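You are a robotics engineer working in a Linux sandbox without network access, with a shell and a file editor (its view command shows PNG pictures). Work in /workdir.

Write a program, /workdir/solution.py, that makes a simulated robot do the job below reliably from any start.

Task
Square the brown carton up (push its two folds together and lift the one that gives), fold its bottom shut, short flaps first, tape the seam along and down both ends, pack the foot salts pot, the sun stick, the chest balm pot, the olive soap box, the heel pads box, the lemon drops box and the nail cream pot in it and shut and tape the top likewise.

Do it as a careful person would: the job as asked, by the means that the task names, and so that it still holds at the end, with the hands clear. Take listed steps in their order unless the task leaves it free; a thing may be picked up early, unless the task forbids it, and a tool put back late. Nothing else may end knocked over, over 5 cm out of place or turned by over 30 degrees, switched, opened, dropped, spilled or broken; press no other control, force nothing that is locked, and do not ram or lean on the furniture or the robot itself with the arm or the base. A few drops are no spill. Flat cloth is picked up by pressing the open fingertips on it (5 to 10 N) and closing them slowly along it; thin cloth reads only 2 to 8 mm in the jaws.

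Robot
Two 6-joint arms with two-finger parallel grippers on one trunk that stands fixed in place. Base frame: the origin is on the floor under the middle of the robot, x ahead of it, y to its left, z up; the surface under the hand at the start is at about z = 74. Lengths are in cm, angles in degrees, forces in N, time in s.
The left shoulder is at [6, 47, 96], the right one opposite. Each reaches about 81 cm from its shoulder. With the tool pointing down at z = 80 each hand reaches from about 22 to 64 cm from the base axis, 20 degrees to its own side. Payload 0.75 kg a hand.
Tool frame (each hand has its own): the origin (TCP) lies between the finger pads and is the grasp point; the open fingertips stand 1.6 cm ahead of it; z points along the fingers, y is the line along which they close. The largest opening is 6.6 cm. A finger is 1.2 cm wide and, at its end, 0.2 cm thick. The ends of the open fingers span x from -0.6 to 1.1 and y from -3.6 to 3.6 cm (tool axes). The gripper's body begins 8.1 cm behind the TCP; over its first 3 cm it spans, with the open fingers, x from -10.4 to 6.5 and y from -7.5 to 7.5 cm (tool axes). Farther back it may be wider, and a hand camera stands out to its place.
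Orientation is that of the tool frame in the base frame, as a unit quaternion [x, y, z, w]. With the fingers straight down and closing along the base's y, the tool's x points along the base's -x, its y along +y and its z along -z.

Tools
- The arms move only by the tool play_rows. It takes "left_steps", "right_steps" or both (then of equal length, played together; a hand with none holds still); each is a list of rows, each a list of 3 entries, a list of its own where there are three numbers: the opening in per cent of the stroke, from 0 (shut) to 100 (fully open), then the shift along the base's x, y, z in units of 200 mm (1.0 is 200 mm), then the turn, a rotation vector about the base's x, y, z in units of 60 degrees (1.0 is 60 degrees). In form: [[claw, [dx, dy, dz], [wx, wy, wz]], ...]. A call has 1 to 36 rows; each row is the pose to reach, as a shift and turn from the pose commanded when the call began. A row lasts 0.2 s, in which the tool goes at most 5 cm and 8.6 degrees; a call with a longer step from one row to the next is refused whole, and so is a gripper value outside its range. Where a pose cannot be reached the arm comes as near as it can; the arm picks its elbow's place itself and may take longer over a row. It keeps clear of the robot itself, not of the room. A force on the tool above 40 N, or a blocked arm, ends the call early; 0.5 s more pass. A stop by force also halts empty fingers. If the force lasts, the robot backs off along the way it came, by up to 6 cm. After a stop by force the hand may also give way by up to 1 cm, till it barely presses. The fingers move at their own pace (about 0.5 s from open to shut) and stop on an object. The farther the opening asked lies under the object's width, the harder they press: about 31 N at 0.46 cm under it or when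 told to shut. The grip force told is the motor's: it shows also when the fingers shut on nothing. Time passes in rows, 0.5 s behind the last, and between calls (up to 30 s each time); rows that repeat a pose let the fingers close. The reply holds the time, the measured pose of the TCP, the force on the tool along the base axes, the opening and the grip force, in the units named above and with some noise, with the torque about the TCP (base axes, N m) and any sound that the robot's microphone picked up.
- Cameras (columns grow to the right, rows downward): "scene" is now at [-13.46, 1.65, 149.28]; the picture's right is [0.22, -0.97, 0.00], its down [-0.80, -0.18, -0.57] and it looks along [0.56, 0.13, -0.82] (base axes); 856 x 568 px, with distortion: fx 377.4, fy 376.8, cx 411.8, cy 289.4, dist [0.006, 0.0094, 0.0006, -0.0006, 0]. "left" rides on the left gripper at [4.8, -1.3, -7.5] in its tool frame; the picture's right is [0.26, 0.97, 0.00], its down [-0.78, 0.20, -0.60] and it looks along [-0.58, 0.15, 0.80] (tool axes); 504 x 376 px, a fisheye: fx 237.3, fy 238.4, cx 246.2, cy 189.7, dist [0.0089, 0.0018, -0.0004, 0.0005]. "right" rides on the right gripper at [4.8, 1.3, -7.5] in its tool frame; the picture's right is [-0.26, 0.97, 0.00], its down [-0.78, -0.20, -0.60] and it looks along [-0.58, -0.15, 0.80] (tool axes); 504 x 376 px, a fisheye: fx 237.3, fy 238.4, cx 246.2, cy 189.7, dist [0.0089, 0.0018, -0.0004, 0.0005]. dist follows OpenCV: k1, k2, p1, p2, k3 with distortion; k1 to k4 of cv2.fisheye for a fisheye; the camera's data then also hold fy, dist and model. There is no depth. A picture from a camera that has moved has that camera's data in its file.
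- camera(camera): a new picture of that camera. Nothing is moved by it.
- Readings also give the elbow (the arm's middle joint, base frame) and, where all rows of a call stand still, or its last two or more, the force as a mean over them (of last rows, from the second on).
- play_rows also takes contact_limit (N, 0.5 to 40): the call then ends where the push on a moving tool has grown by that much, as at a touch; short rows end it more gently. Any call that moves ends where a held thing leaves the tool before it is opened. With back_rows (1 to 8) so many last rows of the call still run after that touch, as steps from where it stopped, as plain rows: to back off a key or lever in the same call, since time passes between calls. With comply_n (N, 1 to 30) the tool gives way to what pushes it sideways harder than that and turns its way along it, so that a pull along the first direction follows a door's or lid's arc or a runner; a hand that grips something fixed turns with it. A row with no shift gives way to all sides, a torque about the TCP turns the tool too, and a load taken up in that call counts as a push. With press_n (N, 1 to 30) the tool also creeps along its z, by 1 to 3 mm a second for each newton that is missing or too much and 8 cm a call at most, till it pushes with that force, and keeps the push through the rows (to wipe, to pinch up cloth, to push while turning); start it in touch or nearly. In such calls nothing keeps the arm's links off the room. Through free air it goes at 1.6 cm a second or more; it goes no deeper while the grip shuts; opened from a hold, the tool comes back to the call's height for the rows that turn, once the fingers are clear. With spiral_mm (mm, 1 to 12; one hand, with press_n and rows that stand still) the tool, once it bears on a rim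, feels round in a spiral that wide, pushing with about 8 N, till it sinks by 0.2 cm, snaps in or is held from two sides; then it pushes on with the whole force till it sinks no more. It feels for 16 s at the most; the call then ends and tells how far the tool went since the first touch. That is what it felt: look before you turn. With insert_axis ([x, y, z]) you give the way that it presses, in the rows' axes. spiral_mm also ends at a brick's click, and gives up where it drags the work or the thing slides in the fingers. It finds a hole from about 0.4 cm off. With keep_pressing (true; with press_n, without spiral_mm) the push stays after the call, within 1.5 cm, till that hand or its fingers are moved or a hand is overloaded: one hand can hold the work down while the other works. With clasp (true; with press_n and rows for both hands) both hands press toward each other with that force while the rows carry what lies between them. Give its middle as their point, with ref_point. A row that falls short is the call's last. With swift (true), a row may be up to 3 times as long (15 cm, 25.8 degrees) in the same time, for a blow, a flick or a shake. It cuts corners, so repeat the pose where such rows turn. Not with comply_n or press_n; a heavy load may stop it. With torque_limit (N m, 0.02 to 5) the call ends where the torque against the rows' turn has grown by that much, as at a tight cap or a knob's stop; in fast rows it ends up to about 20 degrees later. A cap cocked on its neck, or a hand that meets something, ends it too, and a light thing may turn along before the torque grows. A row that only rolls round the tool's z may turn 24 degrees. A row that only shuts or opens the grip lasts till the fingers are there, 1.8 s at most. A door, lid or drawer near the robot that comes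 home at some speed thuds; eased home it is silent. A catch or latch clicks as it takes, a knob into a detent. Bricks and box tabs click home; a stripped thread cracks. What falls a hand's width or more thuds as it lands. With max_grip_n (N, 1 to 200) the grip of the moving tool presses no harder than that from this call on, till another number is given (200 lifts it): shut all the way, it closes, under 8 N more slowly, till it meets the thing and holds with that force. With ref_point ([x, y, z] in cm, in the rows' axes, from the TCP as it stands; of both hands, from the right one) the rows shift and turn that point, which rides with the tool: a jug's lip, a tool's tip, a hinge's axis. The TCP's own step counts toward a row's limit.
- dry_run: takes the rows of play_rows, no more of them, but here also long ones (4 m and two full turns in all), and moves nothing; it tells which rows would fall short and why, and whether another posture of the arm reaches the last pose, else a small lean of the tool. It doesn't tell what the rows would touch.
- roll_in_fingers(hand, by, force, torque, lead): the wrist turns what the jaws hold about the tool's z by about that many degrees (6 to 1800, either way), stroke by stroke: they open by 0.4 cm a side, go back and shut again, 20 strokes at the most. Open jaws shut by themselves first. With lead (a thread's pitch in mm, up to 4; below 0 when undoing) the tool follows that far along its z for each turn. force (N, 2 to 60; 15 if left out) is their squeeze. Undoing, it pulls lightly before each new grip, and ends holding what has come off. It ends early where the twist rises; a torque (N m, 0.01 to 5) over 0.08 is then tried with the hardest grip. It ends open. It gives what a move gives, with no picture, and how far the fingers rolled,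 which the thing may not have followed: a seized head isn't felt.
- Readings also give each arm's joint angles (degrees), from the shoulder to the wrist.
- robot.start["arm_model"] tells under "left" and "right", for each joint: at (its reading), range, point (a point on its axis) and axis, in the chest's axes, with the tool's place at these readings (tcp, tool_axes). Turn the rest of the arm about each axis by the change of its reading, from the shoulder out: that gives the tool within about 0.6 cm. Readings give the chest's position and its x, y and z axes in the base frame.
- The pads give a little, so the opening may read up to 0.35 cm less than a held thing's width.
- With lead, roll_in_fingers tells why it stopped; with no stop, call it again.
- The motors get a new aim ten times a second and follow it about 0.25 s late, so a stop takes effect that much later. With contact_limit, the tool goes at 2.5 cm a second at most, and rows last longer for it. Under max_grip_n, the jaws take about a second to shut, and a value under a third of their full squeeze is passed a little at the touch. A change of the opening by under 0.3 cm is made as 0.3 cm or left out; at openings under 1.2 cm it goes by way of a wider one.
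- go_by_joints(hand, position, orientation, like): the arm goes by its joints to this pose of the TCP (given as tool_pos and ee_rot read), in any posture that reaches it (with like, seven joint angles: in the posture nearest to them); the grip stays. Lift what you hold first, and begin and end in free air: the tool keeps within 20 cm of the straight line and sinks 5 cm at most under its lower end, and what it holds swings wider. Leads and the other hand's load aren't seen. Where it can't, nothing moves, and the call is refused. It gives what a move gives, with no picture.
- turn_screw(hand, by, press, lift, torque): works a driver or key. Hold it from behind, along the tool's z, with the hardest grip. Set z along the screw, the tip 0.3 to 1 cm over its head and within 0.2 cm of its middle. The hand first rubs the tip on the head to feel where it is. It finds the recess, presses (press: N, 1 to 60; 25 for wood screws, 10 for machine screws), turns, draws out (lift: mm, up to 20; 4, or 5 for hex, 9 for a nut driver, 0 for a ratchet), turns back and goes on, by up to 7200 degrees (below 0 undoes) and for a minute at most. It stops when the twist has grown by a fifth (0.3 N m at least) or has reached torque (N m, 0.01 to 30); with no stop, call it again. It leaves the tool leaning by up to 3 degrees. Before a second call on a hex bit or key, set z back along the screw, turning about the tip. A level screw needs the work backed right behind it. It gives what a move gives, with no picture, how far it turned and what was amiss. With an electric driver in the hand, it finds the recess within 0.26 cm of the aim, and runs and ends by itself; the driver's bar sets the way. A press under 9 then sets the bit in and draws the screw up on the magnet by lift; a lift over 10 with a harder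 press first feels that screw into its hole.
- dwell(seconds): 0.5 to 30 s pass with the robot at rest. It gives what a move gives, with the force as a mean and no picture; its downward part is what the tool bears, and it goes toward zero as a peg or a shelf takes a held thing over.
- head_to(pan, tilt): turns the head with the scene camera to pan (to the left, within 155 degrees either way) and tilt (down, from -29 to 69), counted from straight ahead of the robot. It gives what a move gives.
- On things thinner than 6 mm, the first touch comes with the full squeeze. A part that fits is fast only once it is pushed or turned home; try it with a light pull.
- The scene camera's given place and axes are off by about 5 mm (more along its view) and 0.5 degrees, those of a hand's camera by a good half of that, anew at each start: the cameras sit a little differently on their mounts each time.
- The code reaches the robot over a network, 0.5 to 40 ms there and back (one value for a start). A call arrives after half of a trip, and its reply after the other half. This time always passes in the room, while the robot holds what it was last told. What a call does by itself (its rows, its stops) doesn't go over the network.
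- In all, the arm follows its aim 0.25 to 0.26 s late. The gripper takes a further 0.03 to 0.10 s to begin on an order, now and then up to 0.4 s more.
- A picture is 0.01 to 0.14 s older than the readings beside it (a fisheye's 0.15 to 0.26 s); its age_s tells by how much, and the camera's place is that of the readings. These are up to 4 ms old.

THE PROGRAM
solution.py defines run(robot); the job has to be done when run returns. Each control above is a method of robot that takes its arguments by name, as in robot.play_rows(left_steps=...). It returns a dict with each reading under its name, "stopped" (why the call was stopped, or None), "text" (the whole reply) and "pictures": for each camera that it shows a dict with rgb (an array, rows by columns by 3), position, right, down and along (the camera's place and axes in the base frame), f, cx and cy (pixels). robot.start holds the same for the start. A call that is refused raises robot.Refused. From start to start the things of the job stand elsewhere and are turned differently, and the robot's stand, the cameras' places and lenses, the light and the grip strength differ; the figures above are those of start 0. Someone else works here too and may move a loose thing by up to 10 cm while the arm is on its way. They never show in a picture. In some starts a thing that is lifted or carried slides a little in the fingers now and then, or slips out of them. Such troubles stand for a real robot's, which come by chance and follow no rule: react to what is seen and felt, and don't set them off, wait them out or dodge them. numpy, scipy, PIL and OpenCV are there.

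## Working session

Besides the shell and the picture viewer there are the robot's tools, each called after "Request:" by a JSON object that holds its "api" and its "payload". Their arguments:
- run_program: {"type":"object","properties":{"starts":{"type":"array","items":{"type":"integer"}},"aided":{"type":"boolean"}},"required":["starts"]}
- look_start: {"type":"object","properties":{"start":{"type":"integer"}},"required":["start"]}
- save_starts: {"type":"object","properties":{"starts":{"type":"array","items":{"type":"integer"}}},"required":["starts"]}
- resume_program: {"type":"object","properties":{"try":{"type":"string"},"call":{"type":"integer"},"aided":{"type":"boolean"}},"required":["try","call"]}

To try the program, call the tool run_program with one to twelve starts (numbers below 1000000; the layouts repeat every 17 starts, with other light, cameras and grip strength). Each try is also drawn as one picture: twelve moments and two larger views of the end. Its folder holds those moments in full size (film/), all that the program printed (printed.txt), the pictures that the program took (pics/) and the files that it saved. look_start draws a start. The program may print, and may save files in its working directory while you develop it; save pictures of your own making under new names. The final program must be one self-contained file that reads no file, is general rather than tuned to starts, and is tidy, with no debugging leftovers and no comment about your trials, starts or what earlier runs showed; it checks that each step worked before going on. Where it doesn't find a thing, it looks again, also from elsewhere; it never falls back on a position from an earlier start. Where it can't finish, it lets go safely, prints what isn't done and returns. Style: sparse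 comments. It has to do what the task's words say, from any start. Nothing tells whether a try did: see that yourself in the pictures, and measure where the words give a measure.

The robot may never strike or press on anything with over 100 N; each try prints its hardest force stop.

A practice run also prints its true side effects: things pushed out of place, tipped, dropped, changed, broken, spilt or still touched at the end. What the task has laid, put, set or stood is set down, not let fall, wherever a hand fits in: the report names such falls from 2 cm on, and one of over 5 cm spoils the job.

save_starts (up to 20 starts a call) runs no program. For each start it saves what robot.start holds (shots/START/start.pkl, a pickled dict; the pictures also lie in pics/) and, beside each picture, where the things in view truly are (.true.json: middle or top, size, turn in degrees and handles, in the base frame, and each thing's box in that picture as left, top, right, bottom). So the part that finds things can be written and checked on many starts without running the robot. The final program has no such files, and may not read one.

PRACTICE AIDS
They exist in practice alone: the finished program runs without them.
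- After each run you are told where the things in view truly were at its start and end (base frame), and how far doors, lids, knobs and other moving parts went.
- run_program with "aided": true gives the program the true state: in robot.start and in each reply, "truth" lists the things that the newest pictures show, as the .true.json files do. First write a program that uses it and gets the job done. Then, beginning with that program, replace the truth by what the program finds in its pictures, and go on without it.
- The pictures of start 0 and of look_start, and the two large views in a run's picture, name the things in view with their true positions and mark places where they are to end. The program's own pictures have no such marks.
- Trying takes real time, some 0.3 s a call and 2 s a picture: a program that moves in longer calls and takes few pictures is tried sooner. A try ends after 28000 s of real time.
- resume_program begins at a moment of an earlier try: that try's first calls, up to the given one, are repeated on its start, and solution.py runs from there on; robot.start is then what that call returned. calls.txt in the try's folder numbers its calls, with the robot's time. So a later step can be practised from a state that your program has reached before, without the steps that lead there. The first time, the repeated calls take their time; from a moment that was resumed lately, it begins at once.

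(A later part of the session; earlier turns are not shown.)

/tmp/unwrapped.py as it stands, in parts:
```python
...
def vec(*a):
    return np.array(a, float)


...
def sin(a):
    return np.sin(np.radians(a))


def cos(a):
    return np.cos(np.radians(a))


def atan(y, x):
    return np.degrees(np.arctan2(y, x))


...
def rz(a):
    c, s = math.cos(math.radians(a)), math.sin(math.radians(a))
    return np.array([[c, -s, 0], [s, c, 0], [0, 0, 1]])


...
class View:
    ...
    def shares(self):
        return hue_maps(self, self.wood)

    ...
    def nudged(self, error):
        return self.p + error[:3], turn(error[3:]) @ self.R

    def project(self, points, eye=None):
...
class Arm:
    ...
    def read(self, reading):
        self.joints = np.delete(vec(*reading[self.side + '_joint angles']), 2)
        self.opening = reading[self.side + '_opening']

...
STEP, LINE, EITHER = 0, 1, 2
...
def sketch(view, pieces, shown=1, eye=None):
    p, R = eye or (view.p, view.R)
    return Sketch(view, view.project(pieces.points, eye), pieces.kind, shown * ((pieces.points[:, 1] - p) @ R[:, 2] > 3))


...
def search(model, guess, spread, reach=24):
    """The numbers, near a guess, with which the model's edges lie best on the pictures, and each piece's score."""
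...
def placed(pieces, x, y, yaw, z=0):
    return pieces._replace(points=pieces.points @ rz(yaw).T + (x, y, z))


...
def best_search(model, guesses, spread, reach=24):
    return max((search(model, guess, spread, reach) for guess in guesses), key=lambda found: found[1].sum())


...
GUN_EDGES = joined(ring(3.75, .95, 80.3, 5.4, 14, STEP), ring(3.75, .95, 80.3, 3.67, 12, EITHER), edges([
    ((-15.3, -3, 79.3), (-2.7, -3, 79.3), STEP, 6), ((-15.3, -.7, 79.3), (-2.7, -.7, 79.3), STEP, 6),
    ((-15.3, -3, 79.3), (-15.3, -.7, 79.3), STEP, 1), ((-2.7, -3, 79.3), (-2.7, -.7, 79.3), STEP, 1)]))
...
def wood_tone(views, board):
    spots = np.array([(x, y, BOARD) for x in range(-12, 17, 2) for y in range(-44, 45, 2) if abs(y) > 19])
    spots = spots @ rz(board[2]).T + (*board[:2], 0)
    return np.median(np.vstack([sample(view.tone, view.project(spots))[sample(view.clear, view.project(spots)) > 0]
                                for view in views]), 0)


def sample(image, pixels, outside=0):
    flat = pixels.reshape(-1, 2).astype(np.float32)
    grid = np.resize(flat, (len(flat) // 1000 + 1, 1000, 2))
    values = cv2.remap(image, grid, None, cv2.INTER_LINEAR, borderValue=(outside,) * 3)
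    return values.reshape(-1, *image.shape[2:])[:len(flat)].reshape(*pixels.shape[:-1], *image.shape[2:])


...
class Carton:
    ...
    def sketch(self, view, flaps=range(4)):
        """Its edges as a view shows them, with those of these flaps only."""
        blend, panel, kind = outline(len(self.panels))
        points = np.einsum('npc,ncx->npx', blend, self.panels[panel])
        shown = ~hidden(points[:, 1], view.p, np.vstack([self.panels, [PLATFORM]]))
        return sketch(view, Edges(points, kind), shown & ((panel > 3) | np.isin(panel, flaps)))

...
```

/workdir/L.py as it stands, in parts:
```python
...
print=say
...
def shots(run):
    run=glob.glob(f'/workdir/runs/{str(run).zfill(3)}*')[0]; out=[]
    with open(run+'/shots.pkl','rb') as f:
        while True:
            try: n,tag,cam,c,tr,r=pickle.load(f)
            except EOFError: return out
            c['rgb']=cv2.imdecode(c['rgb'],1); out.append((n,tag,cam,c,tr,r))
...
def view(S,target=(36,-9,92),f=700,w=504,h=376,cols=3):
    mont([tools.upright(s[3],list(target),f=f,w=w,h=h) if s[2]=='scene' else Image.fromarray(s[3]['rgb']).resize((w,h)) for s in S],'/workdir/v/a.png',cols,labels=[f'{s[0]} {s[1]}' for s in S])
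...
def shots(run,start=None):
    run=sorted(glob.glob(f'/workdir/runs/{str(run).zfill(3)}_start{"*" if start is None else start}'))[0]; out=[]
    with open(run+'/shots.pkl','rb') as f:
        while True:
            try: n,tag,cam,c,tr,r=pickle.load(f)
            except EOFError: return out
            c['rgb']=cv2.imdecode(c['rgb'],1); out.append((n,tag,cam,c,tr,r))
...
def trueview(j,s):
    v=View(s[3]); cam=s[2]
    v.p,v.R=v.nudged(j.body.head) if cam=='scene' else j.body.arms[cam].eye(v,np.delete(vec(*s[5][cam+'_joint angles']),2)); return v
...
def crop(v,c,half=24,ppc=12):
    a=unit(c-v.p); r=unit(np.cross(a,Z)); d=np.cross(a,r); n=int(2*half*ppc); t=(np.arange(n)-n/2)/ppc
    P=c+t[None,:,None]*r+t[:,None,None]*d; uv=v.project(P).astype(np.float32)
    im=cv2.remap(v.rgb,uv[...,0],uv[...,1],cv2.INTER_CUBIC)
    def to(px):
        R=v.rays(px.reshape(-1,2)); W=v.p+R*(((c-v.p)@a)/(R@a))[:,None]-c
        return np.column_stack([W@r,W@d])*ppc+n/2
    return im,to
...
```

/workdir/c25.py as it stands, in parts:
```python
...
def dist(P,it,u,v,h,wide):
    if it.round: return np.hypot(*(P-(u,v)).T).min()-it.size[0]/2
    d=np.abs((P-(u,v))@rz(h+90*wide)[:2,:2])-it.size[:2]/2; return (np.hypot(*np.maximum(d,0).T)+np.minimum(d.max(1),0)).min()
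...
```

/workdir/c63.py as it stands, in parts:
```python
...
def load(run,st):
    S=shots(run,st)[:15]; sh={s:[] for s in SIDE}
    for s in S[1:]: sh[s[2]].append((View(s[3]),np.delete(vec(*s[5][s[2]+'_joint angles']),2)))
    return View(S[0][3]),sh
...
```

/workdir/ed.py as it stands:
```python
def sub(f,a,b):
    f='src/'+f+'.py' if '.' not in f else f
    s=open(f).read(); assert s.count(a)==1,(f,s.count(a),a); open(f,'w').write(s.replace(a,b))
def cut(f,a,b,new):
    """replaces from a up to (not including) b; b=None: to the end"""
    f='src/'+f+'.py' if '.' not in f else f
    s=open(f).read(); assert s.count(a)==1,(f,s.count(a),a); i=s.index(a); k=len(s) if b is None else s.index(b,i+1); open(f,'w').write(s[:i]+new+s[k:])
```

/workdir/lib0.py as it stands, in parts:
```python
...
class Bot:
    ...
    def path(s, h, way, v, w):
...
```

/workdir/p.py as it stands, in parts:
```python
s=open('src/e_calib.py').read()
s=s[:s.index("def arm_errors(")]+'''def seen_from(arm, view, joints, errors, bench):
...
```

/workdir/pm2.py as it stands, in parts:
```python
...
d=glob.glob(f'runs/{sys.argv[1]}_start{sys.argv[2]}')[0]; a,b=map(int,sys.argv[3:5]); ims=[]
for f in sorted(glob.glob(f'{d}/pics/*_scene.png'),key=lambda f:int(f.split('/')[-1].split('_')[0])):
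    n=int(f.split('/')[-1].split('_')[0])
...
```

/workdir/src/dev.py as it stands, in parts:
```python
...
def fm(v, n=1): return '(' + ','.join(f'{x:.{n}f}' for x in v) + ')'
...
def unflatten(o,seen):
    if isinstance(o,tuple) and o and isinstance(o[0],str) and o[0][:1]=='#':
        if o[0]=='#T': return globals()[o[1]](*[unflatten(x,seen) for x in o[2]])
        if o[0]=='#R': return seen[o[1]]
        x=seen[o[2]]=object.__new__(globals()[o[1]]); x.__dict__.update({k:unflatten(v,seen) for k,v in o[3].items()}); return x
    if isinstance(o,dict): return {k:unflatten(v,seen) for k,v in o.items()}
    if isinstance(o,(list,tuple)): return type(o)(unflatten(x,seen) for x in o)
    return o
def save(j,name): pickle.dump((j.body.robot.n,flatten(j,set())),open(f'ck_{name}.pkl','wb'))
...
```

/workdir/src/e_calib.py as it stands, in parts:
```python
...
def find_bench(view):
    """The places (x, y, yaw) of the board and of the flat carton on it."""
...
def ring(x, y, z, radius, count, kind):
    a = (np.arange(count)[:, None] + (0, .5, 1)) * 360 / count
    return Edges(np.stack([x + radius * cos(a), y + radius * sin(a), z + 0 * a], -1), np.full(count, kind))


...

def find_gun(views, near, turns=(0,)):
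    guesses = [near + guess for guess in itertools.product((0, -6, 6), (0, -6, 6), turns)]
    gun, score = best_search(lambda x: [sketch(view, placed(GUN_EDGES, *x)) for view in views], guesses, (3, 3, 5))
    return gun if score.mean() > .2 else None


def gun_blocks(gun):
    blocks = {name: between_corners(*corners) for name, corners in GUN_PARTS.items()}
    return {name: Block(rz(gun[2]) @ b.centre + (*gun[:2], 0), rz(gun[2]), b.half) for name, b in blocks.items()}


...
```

```bash
cd /workdir && sed -n 40,80p L.py; cat > c68.py <<'E'
from L import *
import os
GUN_RED = vec(*((x, -1.85, 79.3) for x in range(-14, -3, 2)), *((3.75 + 2.5 * cos(a), .95 + 2.5 * sin(a), 80.3) for a in range(0, 360, 60)))
def redness(views,gun):
    px=[v.project(GUN_RED @ rz(gun[2]).T + (*gun[:2], 0)) for v in views]
    cl=np.concatenate([sample(v.clear,p) for v,p in zip(views,px)]); r=np.concatenate([sample(v.shares['red'],p) for v,p in zip(views,px)])
    return (r*cl).sum()/max(cl.sum(),1),cl.sum()
for d in sorted(glob.glob('runs/11[37]_start*')+glob.glob('runs/107_start*'))[:14]:
    if not os.path.exists(d+'/ck_s1.pkl'): continue
    j=unflatten(pickle.load(open(d+'/ck_s1.pkl','rb'))[1],{}); run,start=d[5:].split('_start'); S=shots(run,start); out=[]
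    S=[s for s in S if s[2]=='scene' and s[4] and s[1]=='seen']
    for s in S[::5]:
        t=[t for t in s[4] if t['name']=='red tape gun']
        if not t or t[0]['tilt']>3: continue
        v=View(s[3],j.body.wood['scene']); v.p,v.R=v.nudged(j.body.head)
        guesses = [j.gun + g for g in itertools.product((0, -6, 6), (0, -6, 6), (0,))]
        gun, score = best_search(lambda x: [sketch(v, placed(GUN_EDGES, *x))], guesses, (3, 3, 5))
        r,n=redness([v],gun); out.append(f'{s[0]}:{score.mean():.2f}/{r:.2f}/{n:.0f}/{math.dist(gun[:2],j.gun[:2]):.1f}')
    print(d[5:],*out,flush=True)
E
timeout 570 python c68.py
```

```text
    with open(run+'/shots.pkl','rb') as f:
        while True:
            try: n,tag,cam,c,tr,r=pickle.load(f)
            except EOFError: return out
            c['rgb']=cv2.imdecode(c['rgb'],1); out.append((n,tag,cam,c,tr,r))
def ortho(v,x0,x1,y0,y1,z,ppc=10,F=None):
    xs=x1-np.arange(int((x1-x0)*ppc))/ppc; ys=y1-np.arange(int((y1-y0)*ppc))/ppc
    A,B=np.meshgrid(xs,ys,indexing='ij'); P=np.stack([A,B,np.full(A.shape,z)],-1)
    if F is not None: P=F[0]+P@F[1].T
    uv=v.project(P).astype(np.float32)
    return cv2.remap(v.rgb,uv[...,0],uv[...,1],cv2.INTER_CUBIC)
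def draw(d,s=None,scale=1):
    im=cv2.resize(d.view.rgb,None,fx=scale,fy=scale,interpolation=cv2.INTER_CUBIC)
    for i,m in enumerate(d.pixels[:,1]):
        if not d.shown[i] or np.abs(m).max()>3000: continue
        m=(m+.5)*scale-.5; cv2.circle(im,tuple(int(x*4) for x in m),5,(0,255,0) if s is None or s[i]>.25 else (255,0,255),-1,cv2.LINE_AA,2)
    return Image.fromarray(im)
def ck(run,start,name='ready'):
    return unflatten(pickle.load(open(f'/workdir/runs/{run:03d}_start{start}/ck_{name}.pkl','rb'))[1],{})
def trueview(j,s):
    v=View(s[3]); cam=s[2]
    v.p,v.R=v.nudged(j.body.head) if cam=='scene' else j.body.arms[cam].eye(v,np.delete(vec(*s[5][cam+'_joint angles']),2)); return v
import json
def truth(st):
    T={}
    for f in sorted(glob.glob(f'/workdir/shots/{st%17}/pics/*.true.json')):
        for t in json.load(open(f))['things']: T[t['name']]=t
    return T
def calibrated(st):
    from fake import Fake
    j=Job(Fake()); b=j.body; j.board,j.flat,b.head,A=pickle.load(open(f'/workdir/runs/063_start{st}/cal.pkl','rb'))
    for h,(o,m) in A.items(): b.arms[h].offset,b.arms[h].mount=o,m
    return j
def crop(v,c,half=24,ppc=12):
    a=unit(c-v.p); r=unit(np.cross(a,Z)); d=np.cross(a,r); n=int(2*half*ppc); t=(np.arange(n)-n/2)/ppc
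    P=c+t[None,:,None]*r+t[:,None,None]*d; uv=v.project(P).astype(np.float32)
    im=cv2.remap(v.rgb,uv[...,0],uv[...,1],cv2.INTER_CUBIC)
    def to(px):
        R=v.rays(px.reshape(-1,2)); W=v.p+R*(((c-v.p)@a)/(R@a))[:,None]-c
        return np.column_stack([W@r,W@d])*ppc+n/2
    return im,to
107_start10 257:0.75/0.64/12/0.2 423:0.78/0.65/12/2.5 495:0.65/0.74/11/2.5 608:0.75/0.73/12/0.8 902:0.76/0.59/12/0.8
107_start12 243:0.72/0.85/12/0.1 327:0.71/0.86/12/0.0 418:0.72/0.84/12/0.3 814:0.71/0.90/12/0.4 886:0.70/0.87/12/0.3
107_start13 539:0.74/0.65/12/0.4 739:0.75/0.76/12/0.5 1041:0.74/0.81/12/0.5 1136:0.75/0.72/12/1.0
107_start14 217:0.70/0.91/12/0.0 421:0.73/0.92/12/0.3
107_start15 201:0.74/0.73/12/0.2 294:0.74/0.72/12/0.2 386:0.78/0.74/12/0.5 725:0.77/0.76/12/0.5 816:0.76/0.70/12/0.7
107_start7 314:0.73/0.88/12/0.0 512:0.71/0.91/12/0.3 817:0.71/0.86/12/0.3 909:0.70/0.92/12/0.5
113_start11 252:0.75/0.82/12/0.0 365:0.74/0.77/12/0.0 460:0.75/0.83/12/0.4 871:0.74/0.81/12/0.5
113_start18 323:0.67/0.81/12/0.3 521:0.68/0.82/12/0.9
113_start19 3724:0.68/0.90/12/0.1 3886:0.67/0.88/12/0.4 4263:0.57/0.92/10/0.6 4380:0.67/0.89/12/0.3 4413:0.67/0.84/12/0.3 4465:0.68/0.91/12/2.7 4505:0.69/0.91/12/2.7 4545:0.68/0.92/12/2.7 4584:0.69/0.91/12/2.7
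113_start20 273:0.74/0.89/12/0.1 455:0.73/0.88/12/0.9 845:0.60/0.84/10/0.9
113_start21 261:0.72/0.73/12/0.1 466:0.73/0.80/12/0.8
113_start9 243:0.70/0.86/12/0.2 443:0.72/0.86/12/0.7 742:0.70/0.92/12/0.7
117_start26 254:0.66/0.93/12/0.1 451:0.66/0.90/12/0.9 740:0.66/0.90/12/0.9 835:0.66/0.91/12/0.7
117_start28 269:0.73/0.80/12/0.1 469:0.73/0.83/12/0.9
```

```bash
cd /workdir && cat > c69.py <<'E'
from L import *
import os
exec(open('c68.py').read().split('for d in')[0].split('import os')[1])
def fit(views,near,turns=(0,)):
    guesses = [near + g for g in itertools.product((0, -6, 6), (0, -6, 6), turns)]
    gun, score = best_search(lambda x: [sketch(v, placed(GUN_EDGES, *x)) for v in views], guesses, (3, 3, 5))
    r,n=redness(views,gun); return '/'.join(f'{s.mean():.2f}' for s in np.split(score,len(views)))+f' r{r:.2f}/{n:.0f} d{math.dist(gun[:2],near[:2]):.1f}'
for d in sorted(glob.glob('runs/11[37]_start*')+glob.glob('runs/107_start*'))[:14]:
    if not os.path.exists(d+'/ck_s1.pkl'): continue
    j=unflatten(pickle.load(open(d+'/ck_s1.pkl','rb'))[1],{}); run,start=d[5:].split('_start'); S=shots(run,start); out=[]
    def V(s):
        v=trueview(j,s); v.wood=j.body.wood[s[2]]; return v
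    for a,b in zip(S,S[1:]):
        if a[2]=='scene' and b[2]=='right' and b[0]==a[0]+1 and abs(b[5]['right_tool_pos'][2]-87)<2.5 and math.dist(b[5]['right_tool_pos'][:2],j.gun[:2]+(-4.3,-1.85))<4:
            out.append(f'{a[0]}: '+fit([V(a),V(b)],j.gun))
    s=[s for s in S if s[2]=='scene' and s[1]=='seen'][-1]
    out+=['junk '+fit([V(s)],j.gun+o) for o in ((0,25,0),(22,0,0),(0,0,90),(0,0,180))]
    print(d[5:],*out,sep=' | ',flush=True)
E
timeout 570 python c69.py
```

```text
107_start10 | 381: 0.58/0.47 r0.64/19 d0.3 | 491: 0.66/0.58 r0.69/23 d2.5 | 495: 0.63/0.47 r0.60/20 d2.5 | 908: 0.63/0.46 r0.63/19 d0.9 | junk 0.37 r0.00/12 d9.1 | junk 0.37 r0.00/12 d11.1 | junk 0.59 r0.31/12 d5.3 | junk 0.58 r0.38/12 d6.9
107_start12 | 373: 0.57/0.47 r0.71/20 d0.2 | 773: 0.58/0.47 r0.70/21 d0.4 | 839: 0.58/0.47 r0.72/21 d0.5 | junk 0.28 r0.00/12 d7.7 | junk 0.33 r0.00/12 d11.3 | junk 0.55 r0.42/12 d5.4 | junk 0.53 r0.42/12 d7.5
107_start13 | 662: 0.49/0.45 r0.70/20 d0.5 | 1088: 0.51/0.43 r0.70/19 d0.6 | junk 0.28 r0.00/12 d7.9 | junk 0.37 r0.00/12 d11.7 | junk 0.61 r0.41/12 d4.9 | junk 0.57 r0.35/12 d6.8
107_start14 | 344: 0.54/0.45 r0.78/20 d0.3 | 777: 0.55/0.46 r0.76/20 d0.4 | junk 0.25 r0.00/12 d3.5 | junk 0.34 r0.02/12 d11.5 | junk 0.53 r0.46/12 d4.9 | junk 0.54 r0.47/12 d7.0
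107_start15 | 340: 0.53/0.48 r0.64/20 d0.4 | 771: 0.54/0.48 r0.67/21 d0.8 | junk 0.30 r0.00/12 d5.9 | junk 0.32 r0.00/12 d10.1 | junk 0.58 r0.36/12 d5.0 | junk 0.59 r0.30/12 d7.0
107_start7 | 436: 0.44/0.38 r0.83/21 d0.5 | 864: 0.41/0.35 r0.88/19 d0.7 | junk 0.29 r0.00/12 d0.1 | junk 0.38 r0.00/12 d11.1 | junk 0.58 r0.46/12 d5.3 | junk 0.56 r0.47/12 d7.3
113_start11 | 414: 0.59/0.47 r0.70/21 d0.2 | 825: 0.57/0.48 r0.67/20 d0.5 | junk 0.26 r0.00/12 d12.0 | junk 0.36 r0.00/12 d11.4 | junk 0.59 r0.38/12 d5.0 | junk 0.58 r0.39/12 d7.2
113_start18 | 429: 0.52/0.44 r0.72/20 d0.3 | 861: 0.54/0.47 r0.69/20 d1.0 | junk 0.25 r0.00/12 d7.4 | junk 0.34 r0.00/12 d11.7 | junk 0.51 r0.40/12 d5.2 | junk 0.50 r0.40/12 d6.9
113_start19 | 3831: 0.42/0.24 r0.62/22 d2.7 | 3841: 0.45/0.26 r0.66/24 d2.5 | 4263: 0.48/0.15 r0.85/19 d1.1 | 4409: 0.47/0.23 r0.81/21 d0.6 | 4413: 0.57/0.25 r0.55/22 d0.4 | 4417: 0.48/0.23 r0.79/21 d0.5 | 4424: 0.61/0.21 r0.63/19 d1.6 | 4429: 0.53/0.22 r0.56/21 d1.7 | junk 0.26 r0.00/12 d8.2 | junk 0.29 r0.32/12 d10.2 | junk 0.48 r0.47/12 d8.0 | junk 0.47 r0.47/12 d9.2
113_start20 | 412: 0.46/0.45 r0.82/20 d0.4 | 845: 0.46/0.49 r0.80/20 d1.3 | junk 0.27 r0.00/12 d9.7 | junk 0.29 r0.00/12 d12.7 | junk 0.55 r0.44/12 d5.3 | junk 0.56 r0.44/12 d7.2
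113_start21 | 370: 0.56/0.46 r0.64/21 d0.3 | 787: 0.61/0.49 r0.66/22 d1.0 | junk 0.28 r0.00/12 d10.9 | junk 0.36 r0.00/12 d11.8 | junk 0.56 r0.34/12 d5.0 | junk 0.56 r0.39/12 d7.0
113_start9 | 350: 0.51/0.49 r0.70/21 d0.5 | 770: 0.53/0.54 r0.65/21 d1.0 | junk 0.27 r0.00/12 d10.8 | junk 0.32 r0.06/12 d10.8 | junk 0.53 r0.42/12 d5.9 | junk 0.53 r0.42/12 d7.6
117_start26 | 375: 0.49/0.46 r0.77/20 d0.4 | 789: 0.51/0.48 r0.74/20 d1.2 | junk 0.24 r0.00/12 d6.1 | junk 0.31 r0.01/12 d11.9 | junk 0.48 r0.46/12 d5.1 | junk 0.47 r0.45/12 d7.0
117_start28 | 376: 0.60/0.44 r0.71/19 d0.3 | 849: 0.59/0.47 r0.66/20 d1.0 | junk 0.27 r0.00/12 d8.5 | junk 0.34 r0.00/12 d11.5 | junk 0.59 r0.35/12 d4.7 | junk 0.57 r0.37/12 d6.5
```

```bash
cd /workdir && cat > /tmp/e1.py <<'E'
from ed import *
cut('e_calib','def find_gun(','def gun_blocks','''def find_gun(views):
    """The place (x, y, yaw) of the gun, going by its red hub in the orange roll and its red handle."""
    def shows(hue, points):
        return np.max([sample(view.shares[hue], view.project(points)).mean(-1) for view in views], 0)

    def handle(gun):
        return shows('red', np.linspace((-14.5, -1.85, 79.3), (-3.5, -1.85, 79.3), 12) @ rz(gun[2]).T + (*gun[:2], 0))

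    hubs = np.array([(x, y, 0) for x in range(22, 80) for y in range(-70, 30)])
    inner, outer = (hubs[:, None] + ring(0, 0, 80.3, radius, 10, STEP).points[:, 0] for radius in (2.7, 4.5))
    likeness = shows('red', inner) * shows('orange', outer)
    near = max((hubs[likeness.argmax()] - rz(yaw) @ (3.75, .95, -yaw) for yaw in range(-180, 180, 2)), key=handle)
    gun, score = search(lambda x: [sketch(view, placed(GUN_EDGES, *x)) for view in views], near, (1, 1, 4), 12)
    return gun if likeness.max() > .1 and handle(gun) > .3 and score.mean() > .25 else None  #D finally_(likeness.max(), handle(gun), score.mean(), near, gun)


''')
E
cp -r src /tmp/src_before; python /tmp/e1.py; cat > c70.py <<'E'
from L import *
import os,inspect
src=open('src/e_calib.py').read(); f=src[src.index('def find_gun('):src.index('def gun_blocks')]
exec(f[:f.index('    return gun if')]+'    return likeness.max(), handle(gun), score.mean(), near, gun\n')
def fit(views,ref):
    t=time.time(); l,h,s,near,gun=find_gun(views)
    return f'l{l:.2f} h{h:.2f} s{s:.2f} n{fm(near-gun)} d{fm(gun-ref)}'
for d in sorted(glob.glob('runs/11[37]_start*')+glob.glob('runs/107_start*'))[:14]:
    if not os.path.exists(d+'/ck_s1.pkl'): continue
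    j=unflatten(pickle.load(open(d+'/ck_s1.pkl','rb'))[1],{}); run,start=d[5:].split('_start'); S=shots(run,start); out=[]
    def V(s):
        v=trueview(j,s); v.wood=j.body.wood[s[2]]; return v
    out.append(fit([V([s for s in S if s[2]=='scene'][0])],j.gun))
    for a,b in list(zip(S,S[1:])):
        if a[2]=='scene' and b[2]=='right' and b[0]==a[0]+1 and abs(b[5]['right_tool_pos'][2]-87)<2.5 and math.dist(b[5]['right_tool_pos'][:2],j.gun[:2]+(-4.3,-1.85))<4:
            out.append(fit([V(a),V(b)],j.gun)); break
    a,b=[(a,b) for a,b in zip(S,S[2:]) if a[2]=='scene' and a[1]=='seen' and b[2]=='right' and b[0]==a[0]+2][-1]
    out+=[fit([V(a),V(b)],j.gun)]
    print(d[5:],*out,sep=' | ',flush=True)
E
timeout 570 python c70.py
```

```text
107_start10 | l0.78 h0.81 s0.74 n(0.4,0.6,-4.9) d(0.0,-0.0,-0.1) | l0.56 h0.72 s0.53 n(-0.5,0.2,-6.1) d(-0.2,-0.3,-2.9) | l0.87 h0.86 s0.75 n(0.2,-0.4,3.1) d(-0.8,-0.2,-4.1)
107_start12 | l0.86 h0.91 s0.71 n(0.2,0.8,-4.3) d(0.0,0.0,-0.1) | l0.65 h0.99 s0.45 n(0.4,0.6,0.9) d(-0.2,0.3,-7.3) | l0.91 h0.90 s0.51 n(-0.5,0.2,-6.6) d(-0.3,-0.2,-1.9)
107_start13 | l0.76 h0.85 s0.74 n(-0.2,0.3,-7.6) d(-0.0,-0.0,-0.2) | l0.65 h0.77 s0.47 n(0.2,0.6,-7.5) d(-0.4,-0.3,-0.4) | l0.86 h0.46 s0.52 n(0.0,-0.1,5.5) d(-1.2,0.4,-13.3)
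107_start14 | l0.85 h0.94 s0.72 n(-0.3,0.7,-5.5) d(0.0,-0.0,-0.1) | l0.64 h0.85 s0.49 n(-0.2,0.9,-5.2) d(-0.1,-0.2,-0.3) | l0.86 h0.91 s0.49 n(0.6,0.9,-4.5) d(-0.9,-0.2,-1.1)
107_start15 | l0.68 h0.85 s0.77 n(0.6,0.6,-6.4) d(0.0,-0.0,-0.1) | l0.68 h0.76 s0.51 n(-0.1,0.8,-4.1) d(-0.2,-0.3,-0.4) | l0.87 h0.80 s0.67 n(0.6,0.8,-5.5) d(-1.0,-0.2,-1.1)
107_start7 | l0.80 h0.91 s0.74 n(-0.2,-0.3,2.6) d(-0.0,-0.0,0.1) | l0.46 h0.99 s0.35 n(-0.1,0.7,2.0) d(-0.2,0.5,-7.3) | l0.91 h0.91 s0.41 n(0.3,0.6,-3.4) d(-0.6,-0.4,-1.9)
113_start11 | l0.76 h0.90 s0.75 n(0.1,1.1,-4.9) d(-0.0,0.0,-0.1) | l0.66 h0.80 s0.53 n(0.1,1.2,-4.1) d(-0.1,-0.2,-0.9) | l0.84 h0.97 s0.52 n(0.7,-0.1,-1.9) d(-0.7,0.4,-7.1)
113_start18 | l0.82 h0.87 s0.69 n(-0.3,0.6,-6.1) d(-0.0,0.0,-0.1) | l0.60 h0.88 s0.48 n(-0.2,0.9,-5.2) d(-0.1,-0.3,-0.9) | l0.86 h0.99 s0.50 n(-0.4,-0.4,-0.5) d(-0.9,0.1,-7.7)
113_start19 | l0.84 h0.91 s0.67 n(0.4,0.8,-7.4) d(0.0,-0.0,-0.2) | l0.72 h1.00 s0.36 n(0.3,0.1,-1.4) d(0.1,0.6,-6.2) | l0.95 h0.88 s0.37 n(-0.3,0.7,-7.5) d(1.7,-2.0,1.9)
113_start20 | l0.83 h0.90 s0.74 n(-0.5,0.1,-7.5) d(-0.0,-0.0,-0.1) | l0.52 h0.93 s0.46 n(-0.2,1.2,-4.3) d(-0.3,-0.3,-1.2) | l0.88 h0.87 s0.46 n(0.1,0.5,-5.5) d(-0.6,-0.5,-2.0)
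113_start21 | l0.86 h0.85 s0.72 n(-0.1,1.0,-5.0) d(0.0,0.0,-0.1) | l0.68 h0.83 s0.51 n(0.1,1.2,-4.0) d(-0.2,-0.2,-1.1) | l0.89 h0.80 s0.61 n(0.9,-0.3,2.9) d(-0.9,-0.1,-2.0)
113_start9 | l0.89 h0.89 s0.72 n(-0.1,-0.4,2.6) d(-0.0,0.0,0.1) | l0.44 h0.86 s0.50 n(0.0,0.6,-6.2) d(-0.2,-0.4,-1.1) | l0.92 h0.90 s0.52 n(-0.0,0.7,-5.6) d(-0.2,-0.5,-1.7)
117_start26 | l0.88 h0.94 s0.67 n(-0.2,0.2,-7.2) d(0.0,0.0,-0.2) | l0.51 h0.99 s0.42 n(0.1,1.0,3.4) d(-0.3,0.1,-8.8) | l0.94 h0.93 s0.48 n(-0.4,0.6,-6.9) d(-0.9,-0.2,-2.5)
117_start28 | l0.81 h0.83 s0.73 n(0.1,0.2,-6.8) d(0.0,0.0,-0.2) | l0.59 h0.77 s0.52 n(0.1,0.6,-6.7) d(-0.1,-0.3,-2.3) | l0.89 h0.80 s0.54 n(0.2,0.6,-5.4) d(-1.2,-0.2,-3.5)
```

```bash
cd /workdir && cat > /tmp/e1.py <<'E'
from ed import *
cut('e_calib','def find_gun(','def gun_blocks','''def find_gun(views):
    """The place (x, y, yaw) of the gun, going by its red hub in the orange roll and its red handle."""
    def shows(hue, points):
        return np.max([sample(view.shares[hue], view.project(points)).mean(-1) for view in views], 0)

    def handle(gun):
        return shows('red', np.linspace((-14.5, -1.85, 79.3), (-3.5, -1.85, 79.3), 12) @ rz(gun[2]).T + (*gun[:2], 0))

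    hubs = np.array([(x, y, 0) for x in range(22, 80) for y in range(-70, 30)])
    inner, outer = (hubs[:, None] + ring(0, 0, 80.3, radius, 10, STEP).points[:, 0] for radius in (2.7, 4.5))
    likeness = shows('red', inner) * shows('orange', outer)
    places = [hubs[likeness.argmax()] - rz(yaw) @ (3.75, .95, -yaw) for yaw in range(-180, 180, 2)]
    gun, score = best_search(lambda x: [sketch(view, placed(GUN_EDGES, *x)) for view in views],
                             sorted(places, key=handle)[-10:], (2, 2, 4))
    return gun if likeness.max() > .15 and handle(gun) > .3 and score.mean() > .2 else None


''')
E
python /tmp/e1.py; cat > c70.py <<'E'
from L import *
import os,inspect
src=open('src/e_calib.py').read(); f=src[src.index('def find_gun('):src.index('def gun_blocks')]
exec(f[:f.index('    return gun if')]+'    return likeness.max(), handle(gun), score.mean(), gun\n')
def old(views,near):
    guesses = [near + g for g in itertools.product((0, -6, 6), (0, -6, 6), (0,))]
    gun, score = best_search(lambda x: [sketch(v, placed(GUN_EDGES, *x)) for v in views], guesses, (3, 3, 5)); return gun,score.mean()
def fit(views,ref):
    t=time.time(); l,h,s,gun=find_gun(views); t=time.time()-t; o,so=old(views,ref)
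    return f'l{l:.2f} h{h:.2f} s{s:.2f}/{so:.2f} d{fm(gun-o)}'
for d in sorted(glob.glob('runs/11[37]_start*')+glob.glob('runs/107_start*'))[:14]:
    if not os.path.exists(d+'/ck_s1.pkl'): continue
    j=unflatten(pickle.load(open(d+'/ck_s1.pkl','rb'))[1],{}); run,start=d[5:].split('_start'); S=shots(run,start); out=[]
    def V(s):
        v=trueview(j,s); v.wood=j.body.wood[s[2]]; return v
    out.append(fit([V([s for s in S if s[2]=='scene'][0])],j.gun))
    for a,b in list(zip(S,S[1:])):
        if a[2]=='scene' and b[2]=='right' and b[0]==a[0]+1 and abs(b[5]['right_tool_pos'][2]-87)<2.5 and math.dist(b[5]['right_tool_pos'][:2],j.gun[:2]+(-4.3,-1.85))<4:
            out.append(fit([V(a),V(b)],j.gun)); break
    a,b=[(a,b) for a,b in zip(S,S[2:]) if a[2]=='scene' and a[1]=='seen' and b[2]=='right' and b[0]==a[0]+2][-1]
    out+=[fit([V(a),V(b)],j.gun)]
    print(d[5:],*out,sep=' | ',flush=True)
E
timeout 570 python c70.py
```

```text
107_start10 | l0.78 h0.81 s0.74/0.74 d(0.0,-0.0,-0.1) | l0.56 h0.72 s0.53/0.53 d(-0.0,-0.0,-0.0) | l0.87 h0.86 s0.75/0.75 d(-0.0,-0.0,-0.0)
107_start12 | l0.86 h0.91 s0.71/0.71 d(0.0,-0.0,-0.1) | l0.65 h0.85 s0.52/0.52 d(-0.0,0.0,-0.0) | l0.91 h0.90 s0.51/0.51 d(-0.0,0.0,-0.0)
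107_start13 | l0.76 h0.85 s0.74/0.74 d(-0.0,-0.0,-0.1) | l0.65 h0.76 s0.47/0.47 d(0.0,-0.0,0.1) | l0.86 h0.46 s0.52/0.50 d(-0.1,0.8,-12.5)
107_start14 | l0.85 h0.94 s0.72/0.72 d(0.0,-0.0,-0.1) | l0.64 h0.85 s0.49/0.49 d(-0.0,-0.0,-0.0) | l0.86 h0.91 s0.49/0.49 d(-0.0,0.0,-0.2)
107_start15 | l0.68 h0.85 s0.78/0.77 d(0.0,-0.0,-0.1) | l0.68 h0.76 s0.51/0.51 d(0.0,0.0,-0.0) | l0.87 h0.80 s0.67/0.67 d(0.0,-0.0,-0.0)
107_start7 | l0.80 h0.92 s0.74/0.74 d(0.0,-0.0,-0.2) | l0.46 h0.96 s0.43/0.41 d(0.0,0.0,0.1) | l0.91 h0.91 s0.41/0.41 d(0.0,0.0,0.1)
113_start11 | l0.76 h0.90 s0.75/0.75 d(0.0,-0.0,-0.1) | l0.66 h0.80 s0.53/0.53 d(-0.0,0.0,-0.0) | l0.84 h0.85 s0.55/0.55 d(-0.0,0.0,-0.1)
113_start18 | l0.82 h0.87 s0.69/0.69 d(-0.0,0.0,-0.1) | l0.60 h0.88 s0.48/0.48 d(-0.0,0.0,-0.0) | l0.86 h0.82 s0.52/0.52 d(-0.0,0.0,-0.0)
113_start19 | l0.84 h0.91 s0.68/0.68 d(0.0,0.0,0.0) | l0.72 h0.87 s0.38/0.33 d(1.1,-2.6,-2.2) | l0.95 h0.88 s0.37/0.37 d(0.1,0.0,0.1)
113_start20 | l0.83 h0.90 s0.74/0.74 d(-0.0,0.0,-0.1) | l0.52 h0.93 s0.46/0.46 d(-0.0,0.0,0.0) | l0.88 h0.87 s0.46/0.46 d(-0.0,-0.0,-0.0)
113_start21 | l0.86 h0.85 s0.72/0.72 d(0.0,0.0,-0.1) | l0.68 h0.83 s0.51/0.51 d(-0.0,0.0,-0.0) | l0.89 h0.80 s0.62/0.61 d(0.0,0.0,-0.1)
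113_start9 | l0.89 h0.89 s0.72/0.72 d(0.0,-0.0,-0.2) | l0.44 h0.86 s0.50/0.50 d(-0.0,0.0,-0.0) | l0.92 h0.89 s0.52/0.52 d(0.0,0.0,-0.1)
117_start26 | l0.88 h0.94 s0.67/0.67 d(-0.0,0.0,-0.1) | l0.51 h0.92 s0.48/0.48 d(0.0,0.0,-0.0) | l0.94 h0.92 s0.48/0.48 d(-0.0,0.0,0.0)
117_start28 | l0.81 h0.83 s0.73/0.73 d(0.0,-0.0,-0.1) | l0.59 h0.77 s0.52/0.52 d(0.0,-0.0,-0.0) | l0.89 h0.81 s0.54/0.53 d(-0.0,0.0,-0.2)
```

```bash
cd /workdir && cat > /tmp/e1.py <<'E'
from ed import *
cut('e_calib','    gun, score = best_search(lambda x: [sketch(view, placed(GUN_EDGES','def gun_blocks','''    fits = [search(lambda x: [sketch(view, placed(GUN_EDGES, *x)) for view in views], place, (2, 2, 4))
            for place in sorted(places, key=handle)[-10:]]
    gun, score = max(fits, key=lambda fit: fit[1].mean() * min(handle(fit[0]), .7))
    return gun if likeness.max() > .15 and handle(gun) > .3 and score.mean() > .2 else None


''')
E
python /tmp/e1.py; cat > c71.py <<'E'
from L import *
import os,inspect
src=open('src/e_calib.py').read(); f=src[src.index('def find_gun('):src.index('def gun_blocks')]
exec(f[:f.index('    return gun if')]+'    return likeness.max(), handle(gun), score.mean(), gun\n')
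def old(views,near):
    guesses = [near + g for g in itertools.product((0, -6, 6), (0, -6, 6), (0,))]
    gun, score = best_search(lambda x: [sketch(v, placed(GUN_EDGES, *x)) for v in views], guesses, (3, 3, 5)); return gun,score.mean()
def tg(s):
    t=[t for t in s[4] if t['name']=='red tape gun'][0]; h=vec(*t['handles'][0]); d=vec(*t['centre'])-h; yaw=atan(d[1],d[0])-10.2
    return np.r_[(h-rz(yaw)@vec(-9.75,-1.85,0))[:2],yaw]
def fit(views,ref,T):
    t=time.time(); l,h,s,gun=find_gun(views); t=time.time()-t; o,so=old(views,ref)
    return f'l{l:.2f} h{h:.2f} s{s:.2f}/{so:.2f} new{fm(gun-T)} old{fm(o-T)} {t:.1f}s'
for d in ['runs/107_start13','runs/113_start19']:
    j=unflatten(pickle.load(open(d+'/ck_s1.pkl','rb'))[1],{}); run,start=d[5:].split('_start'); S=shots(run,start); out=[]
    def V(s):
        v=trueview(j,s); v.wood=j.body.wood[s[2]]; return v
    s=[s for s in S if s[2]=='scene'][0]; print(d,fit([V(s)],j.gun,tg(s)))
    for a,b in list(zip(S,S[1:])):
        if a[2]=='scene' and b[2]=='right' and b[0]==a[0]+1 and abs(b[5]['right_tool_pos'][2]-87)<2.5 and math.dist(b[5]['right_tool_pos'][:2],j.gun[:2]+(-4.3,-1.85))<4:
            print(a[0],fit([V(a),V(b)],j.gun,tg(a)),'HEAD',fit([V(a)],j.gun,tg(a))[:50])
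    a,b=[(a,b) for a,b in zip(S,S[2:]) if a[2]=='scene' and a[1]=='seen' and b[2]=='right' and b[0]==a[0]+2][-1]
    print('watch',fit([V(a),V(b)],j.gun,tg(a)))
E
timeout 570 python c71.py
```

```text
runs/107_start13 l0.76 h0.85 s0.74/0.74 new(0.8,0.5,0.1) old(0.8,0.5,0.2) 0.2s
662 l0.65 h0.76 s0.47/0.47 new(0.5,0.5,0.2) old(0.5,0.5,0.1) 0.3s HEAD l0.65 h0.76 s0.58/0.58 new(0.9,0.5,-0.0) old(0.9,0
1088 l0.62 h0.79 s0.47/0.47 new(0.5,0.5,0.1) old(0.5,0.5,-0.0) 0.3s HEAD l0.62 h0.78 s0.60/0.60 new(0.8,0.5,-0.0) old(0.8,0
watch l0.86 h0.87 s0.50/0.50 new(0.6,0.5,0.6) old(0.6,0.5,0.7) 0.3s
runs/113_start19 l0.84 h0.91 s0.68/0.68 new(-0.5,-1.9,-0.4) old(-0.5,-1.9,-0.5) 0.2s
3831 l0.72 h0.87 s0.38/0.33 new(-0.6,-2.0,-0.3) old(-1.6,0.6,2.0) 0.3s HEAD l0.72 h0.87 s0.62/0.62 new(-0.4,-1.7,0.4) old(-0.5
3841 l0.72 h0.89 s0.38/0.35 new(-0.5,-2.0,-0.4) old(-1.5,0.5,1.4) 0.3s HEAD l0.72 h0.87 s0.62/0.62 new(-0.5,-1.7,0.2) old(-0.5
4263 l0.60 h0.94 s0.36/0.32 new(-0.5,-2.1,-0.2) old(-0.4,-1.3,-6.8) 0.3s HEAD l0.60 h0.93 s0.57/0.57 new(-0.4,-1.7,0.4) old(-0.4
4409 l0.71 h0.85 s0.40/0.35 new(-0.4,-2.1,-0.6) old(-0.3,-1.6,-8.0) 0.3s HEAD l0.71 h0.86 s0.61/0.60 new(-0.4,-1.8,-0.1) old(-0.
4413 l0.87 h1.00 s0.39/0.41 new(-0.4,-0.3,-2.5) old(-0.2,-2.1,-0.7) 0.3s HEAD l0.87 h0.84 s0.67/0.67 new(-0.4,-1.9,-0.5) old(-0.
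4417 l0.71 h0.87 s0.39/0.35 new(-0.5,-2.1,-0.5) old(-0.5,-1.6,-8.1) 0.3s HEAD l0.71 h0.86 s0.61/0.61 new(-0.4,-1.7,0.3) old(-0.4
4424 l0.87 h0.88 s0.41/0.41 new(-0.5,-2.0,0.5) old(-0.3,-2.1,-0.1) 0.3s HEAD l0.87 h0.87 s0.65/0.65 new(-0.4,-1.9,-0.3) old(-0.
4429 l0.71 h0.89 s0.37/0.38 new(-0.2,-2.0,0.0) old(-0.2,-2.1,-0.6) 0.3s HEAD l0.71 h0.89 s0.60/0.59 new(-0.4,-1.8,0.2) old(-0.4
watch l0.95 h0.88 s0.37/0.37 new(-0.3,-2.0,-1.0) old(-0.4,-2.0,-1.1) 0.3s
```

```bash
cd /workdir && cat > c72.py <<'E'
from L import *
import os
src=open('src/e_calib.py').read(); f=src[src.index('def find_gun('):src.index('def gun_blocks')]
exec(f[:f.index('    return gun if')]+'    return likeness.max(), handle(gun), score.mean(), gun\n')
def load(f,wood=None):
    c=json.load(open(f[:-4]+'.json')); c['rgb']=np.array(Image.open(f).convert('RGB')); return View(c,wood)
for d in sorted(glob.glob('runs/11[468]_start*')):
    P=sorted(glob.glob(d+'/pics/*_scene.png'),key=lambda f:int(re.search(r'/(\d+)_s',f)[1]))
    if len(P)<3: continue
    v=load(P[1])
    try: board=find_bench(v)[0]
    except Failed: continue
    wood=wood_tone([v],board); out=[]
    for p in [P[1],P[len(P)//2],P[-4],P[-2]]:
        l,h,s,g=find_gun([load(p,wood)]); out.append(f'l{l:.2f} h{h:.2f} s{s:.2f} {fm(g,0)}')
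    print(d[5:],*out,sep=' | ')
E
timeout 570 python c72.py
```

```text
114_start22 | l0.69 h0.83 s0.77 (45,-36,-0) | l0.66 h0.84 s0.74 (45,-36,0) | l0.72 h0.81 s0.77 (44,-37,-2) | l0.77 h0.88 s0.78 (44,-37,-1)
114_start23 | l0.80 h0.84 s0.77 (44,-40,-2) | l0.85 h0.84 s0.76 (44,-40,-1) | l0.82 h0.80 s0.77 (44,-40,-2) | l0.85 h0.85 s0.77 (44,-40,-0)
114_start24 | l0.86 h0.96 s0.73 (42,-46,1) | l0.89 h0.86 s0.71 (41,-46,-0) | l0.91 h0.93 s0.72 (42,-46,1) | l0.92 h0.92 s0.72 (41,-46,-0)
114_start25 | l0.88 h0.90 s0.73 (44,-40,-1) | l0.87 h0.88 s0.73 (44,-40,-1) | l0.57 h0.89 s0.59 (44,-40,-1) | l0.92 h0.89 s0.73 (44,-40,-1)
114_start26 | l0.89 h0.94 s0.67 (44,-44,-0) | l0.90 h0.94 s0.67 (44,-44,0) | l0.94 h0.94 s0.66 (43,-44,1) | l0.92 h0.94 s0.66 (43,-44,0)
114_start27 | l0.74 h0.84 s0.65 (44,-38,1) | l0.59 h0.83 s0.52 (44,-38,0) | l0.82 h0.83 s0.67 (43,-38,-1) | l0.77 h0.89 s0.67 (43,-38,-1)
116_start25 | l0.94 h0.95 s0.74 (44,-40,-2) | l0.73 h0.94 s0.68 (44,-40,-2) | l0.84 h0.88 s0.74 (44,-40,-2) | l0.07 h0.93 s0.36 (42,-41,-7)
118_start31 | l0.84 h0.90 s0.74 (43,-46,0) | l0.93 h0.90 s0.73 (43,-46,-1) | l0.91 h0.90 s0.72 (43,-46,-0) | l0.74 h0.85 s0.61 (42,-46,-1)
118_start32 | l0.12 h0.38 s0.36 (66,-43,108) | l0.70 h0.79 s0.78 (46,-37,2) | l0.76 h0.74 s0.77 (46,-37,2) | l0.77 h0.75 s0.77 (46,-37,2)
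118_start33 | l0.93 h0.91 s0.75 (42,-46,-2) | l0.84 h0.89 s0.76 (43,-46,-2) | l0.93 h0.92 s0.75 (43,-46,-2) | l0.93 h0.91 s0.75 (43,-46,-2)
118_start34 | l0.86 h0.90 s0.69 (44,-43,-4) | l0.91 h0.92 s0.70 (44,-43,-4) | l0.88 h0.91 s0.70 (43,-43,-4) | l0.17 h0.42 s0.30 (75,-33,162)
118_start35 | l0.82 h0.88 s0.73 (39,-41,-1) | l0.83 h0.87 s0.73 (39,-41,-1) | l0.82 h0.83 s0.72 (39,-41,-1) | l0.88 h0.90 s0.73 (36,-43,-5)
118_start36 | l0.80 h0.90 s0.74 (38,-44,-1) | l0.24 h0.67 s0.35 (77,-41,124) | l0.86 h0.92 s0.73 (37,-45,-3) | l0.42 h0.87 s0.64 (37,-45,-3)
```

```bash
cd /workdir && python - <<'E'
import glob,re
from PIL import Image, ImageDraw
ims=[]
for d,idx in (('118_start32',(1,-2)),('118_start34',(-2,)),('118_start36',('m',)),('116_start25',(-2,))):
    P=sorted(glob.glob(f'runs/{d}/pics/*_scene.png'),key=lambda f:int(re.search(r'/(\d+)_s',f)[1]))
    print(d,len(P),[p.split('/')[-1][:-10] for p in P[:3]+P[-4:]])
    for i in idx:
        p=P[len(P)//2 if i=='m' else i]; im=Image.open(p).convert('RGB').crop((356,100,856,480)); ImageDraw.Draw(im).text((3,3),p[5:],fill='yellow'); ims.append(im)
M=Image.new('RGB',(1500,760))
for k,im in enumerate(ims): M.paste(im,(500*(k%3),380*(k//3)))
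M.save('v/a.png')
E
```

```text
118_start32 44 ['257', '493', '071', '296', '699', '242', '680']
118_start34 38 ['872', '325', '071', '666', '627', '846', '377']
118_start36 39 ['287', '071', '830', '731', '334', '817', '445']
116_start25 33 ['694', '718', '624', '623', '645', '601', '680']
```

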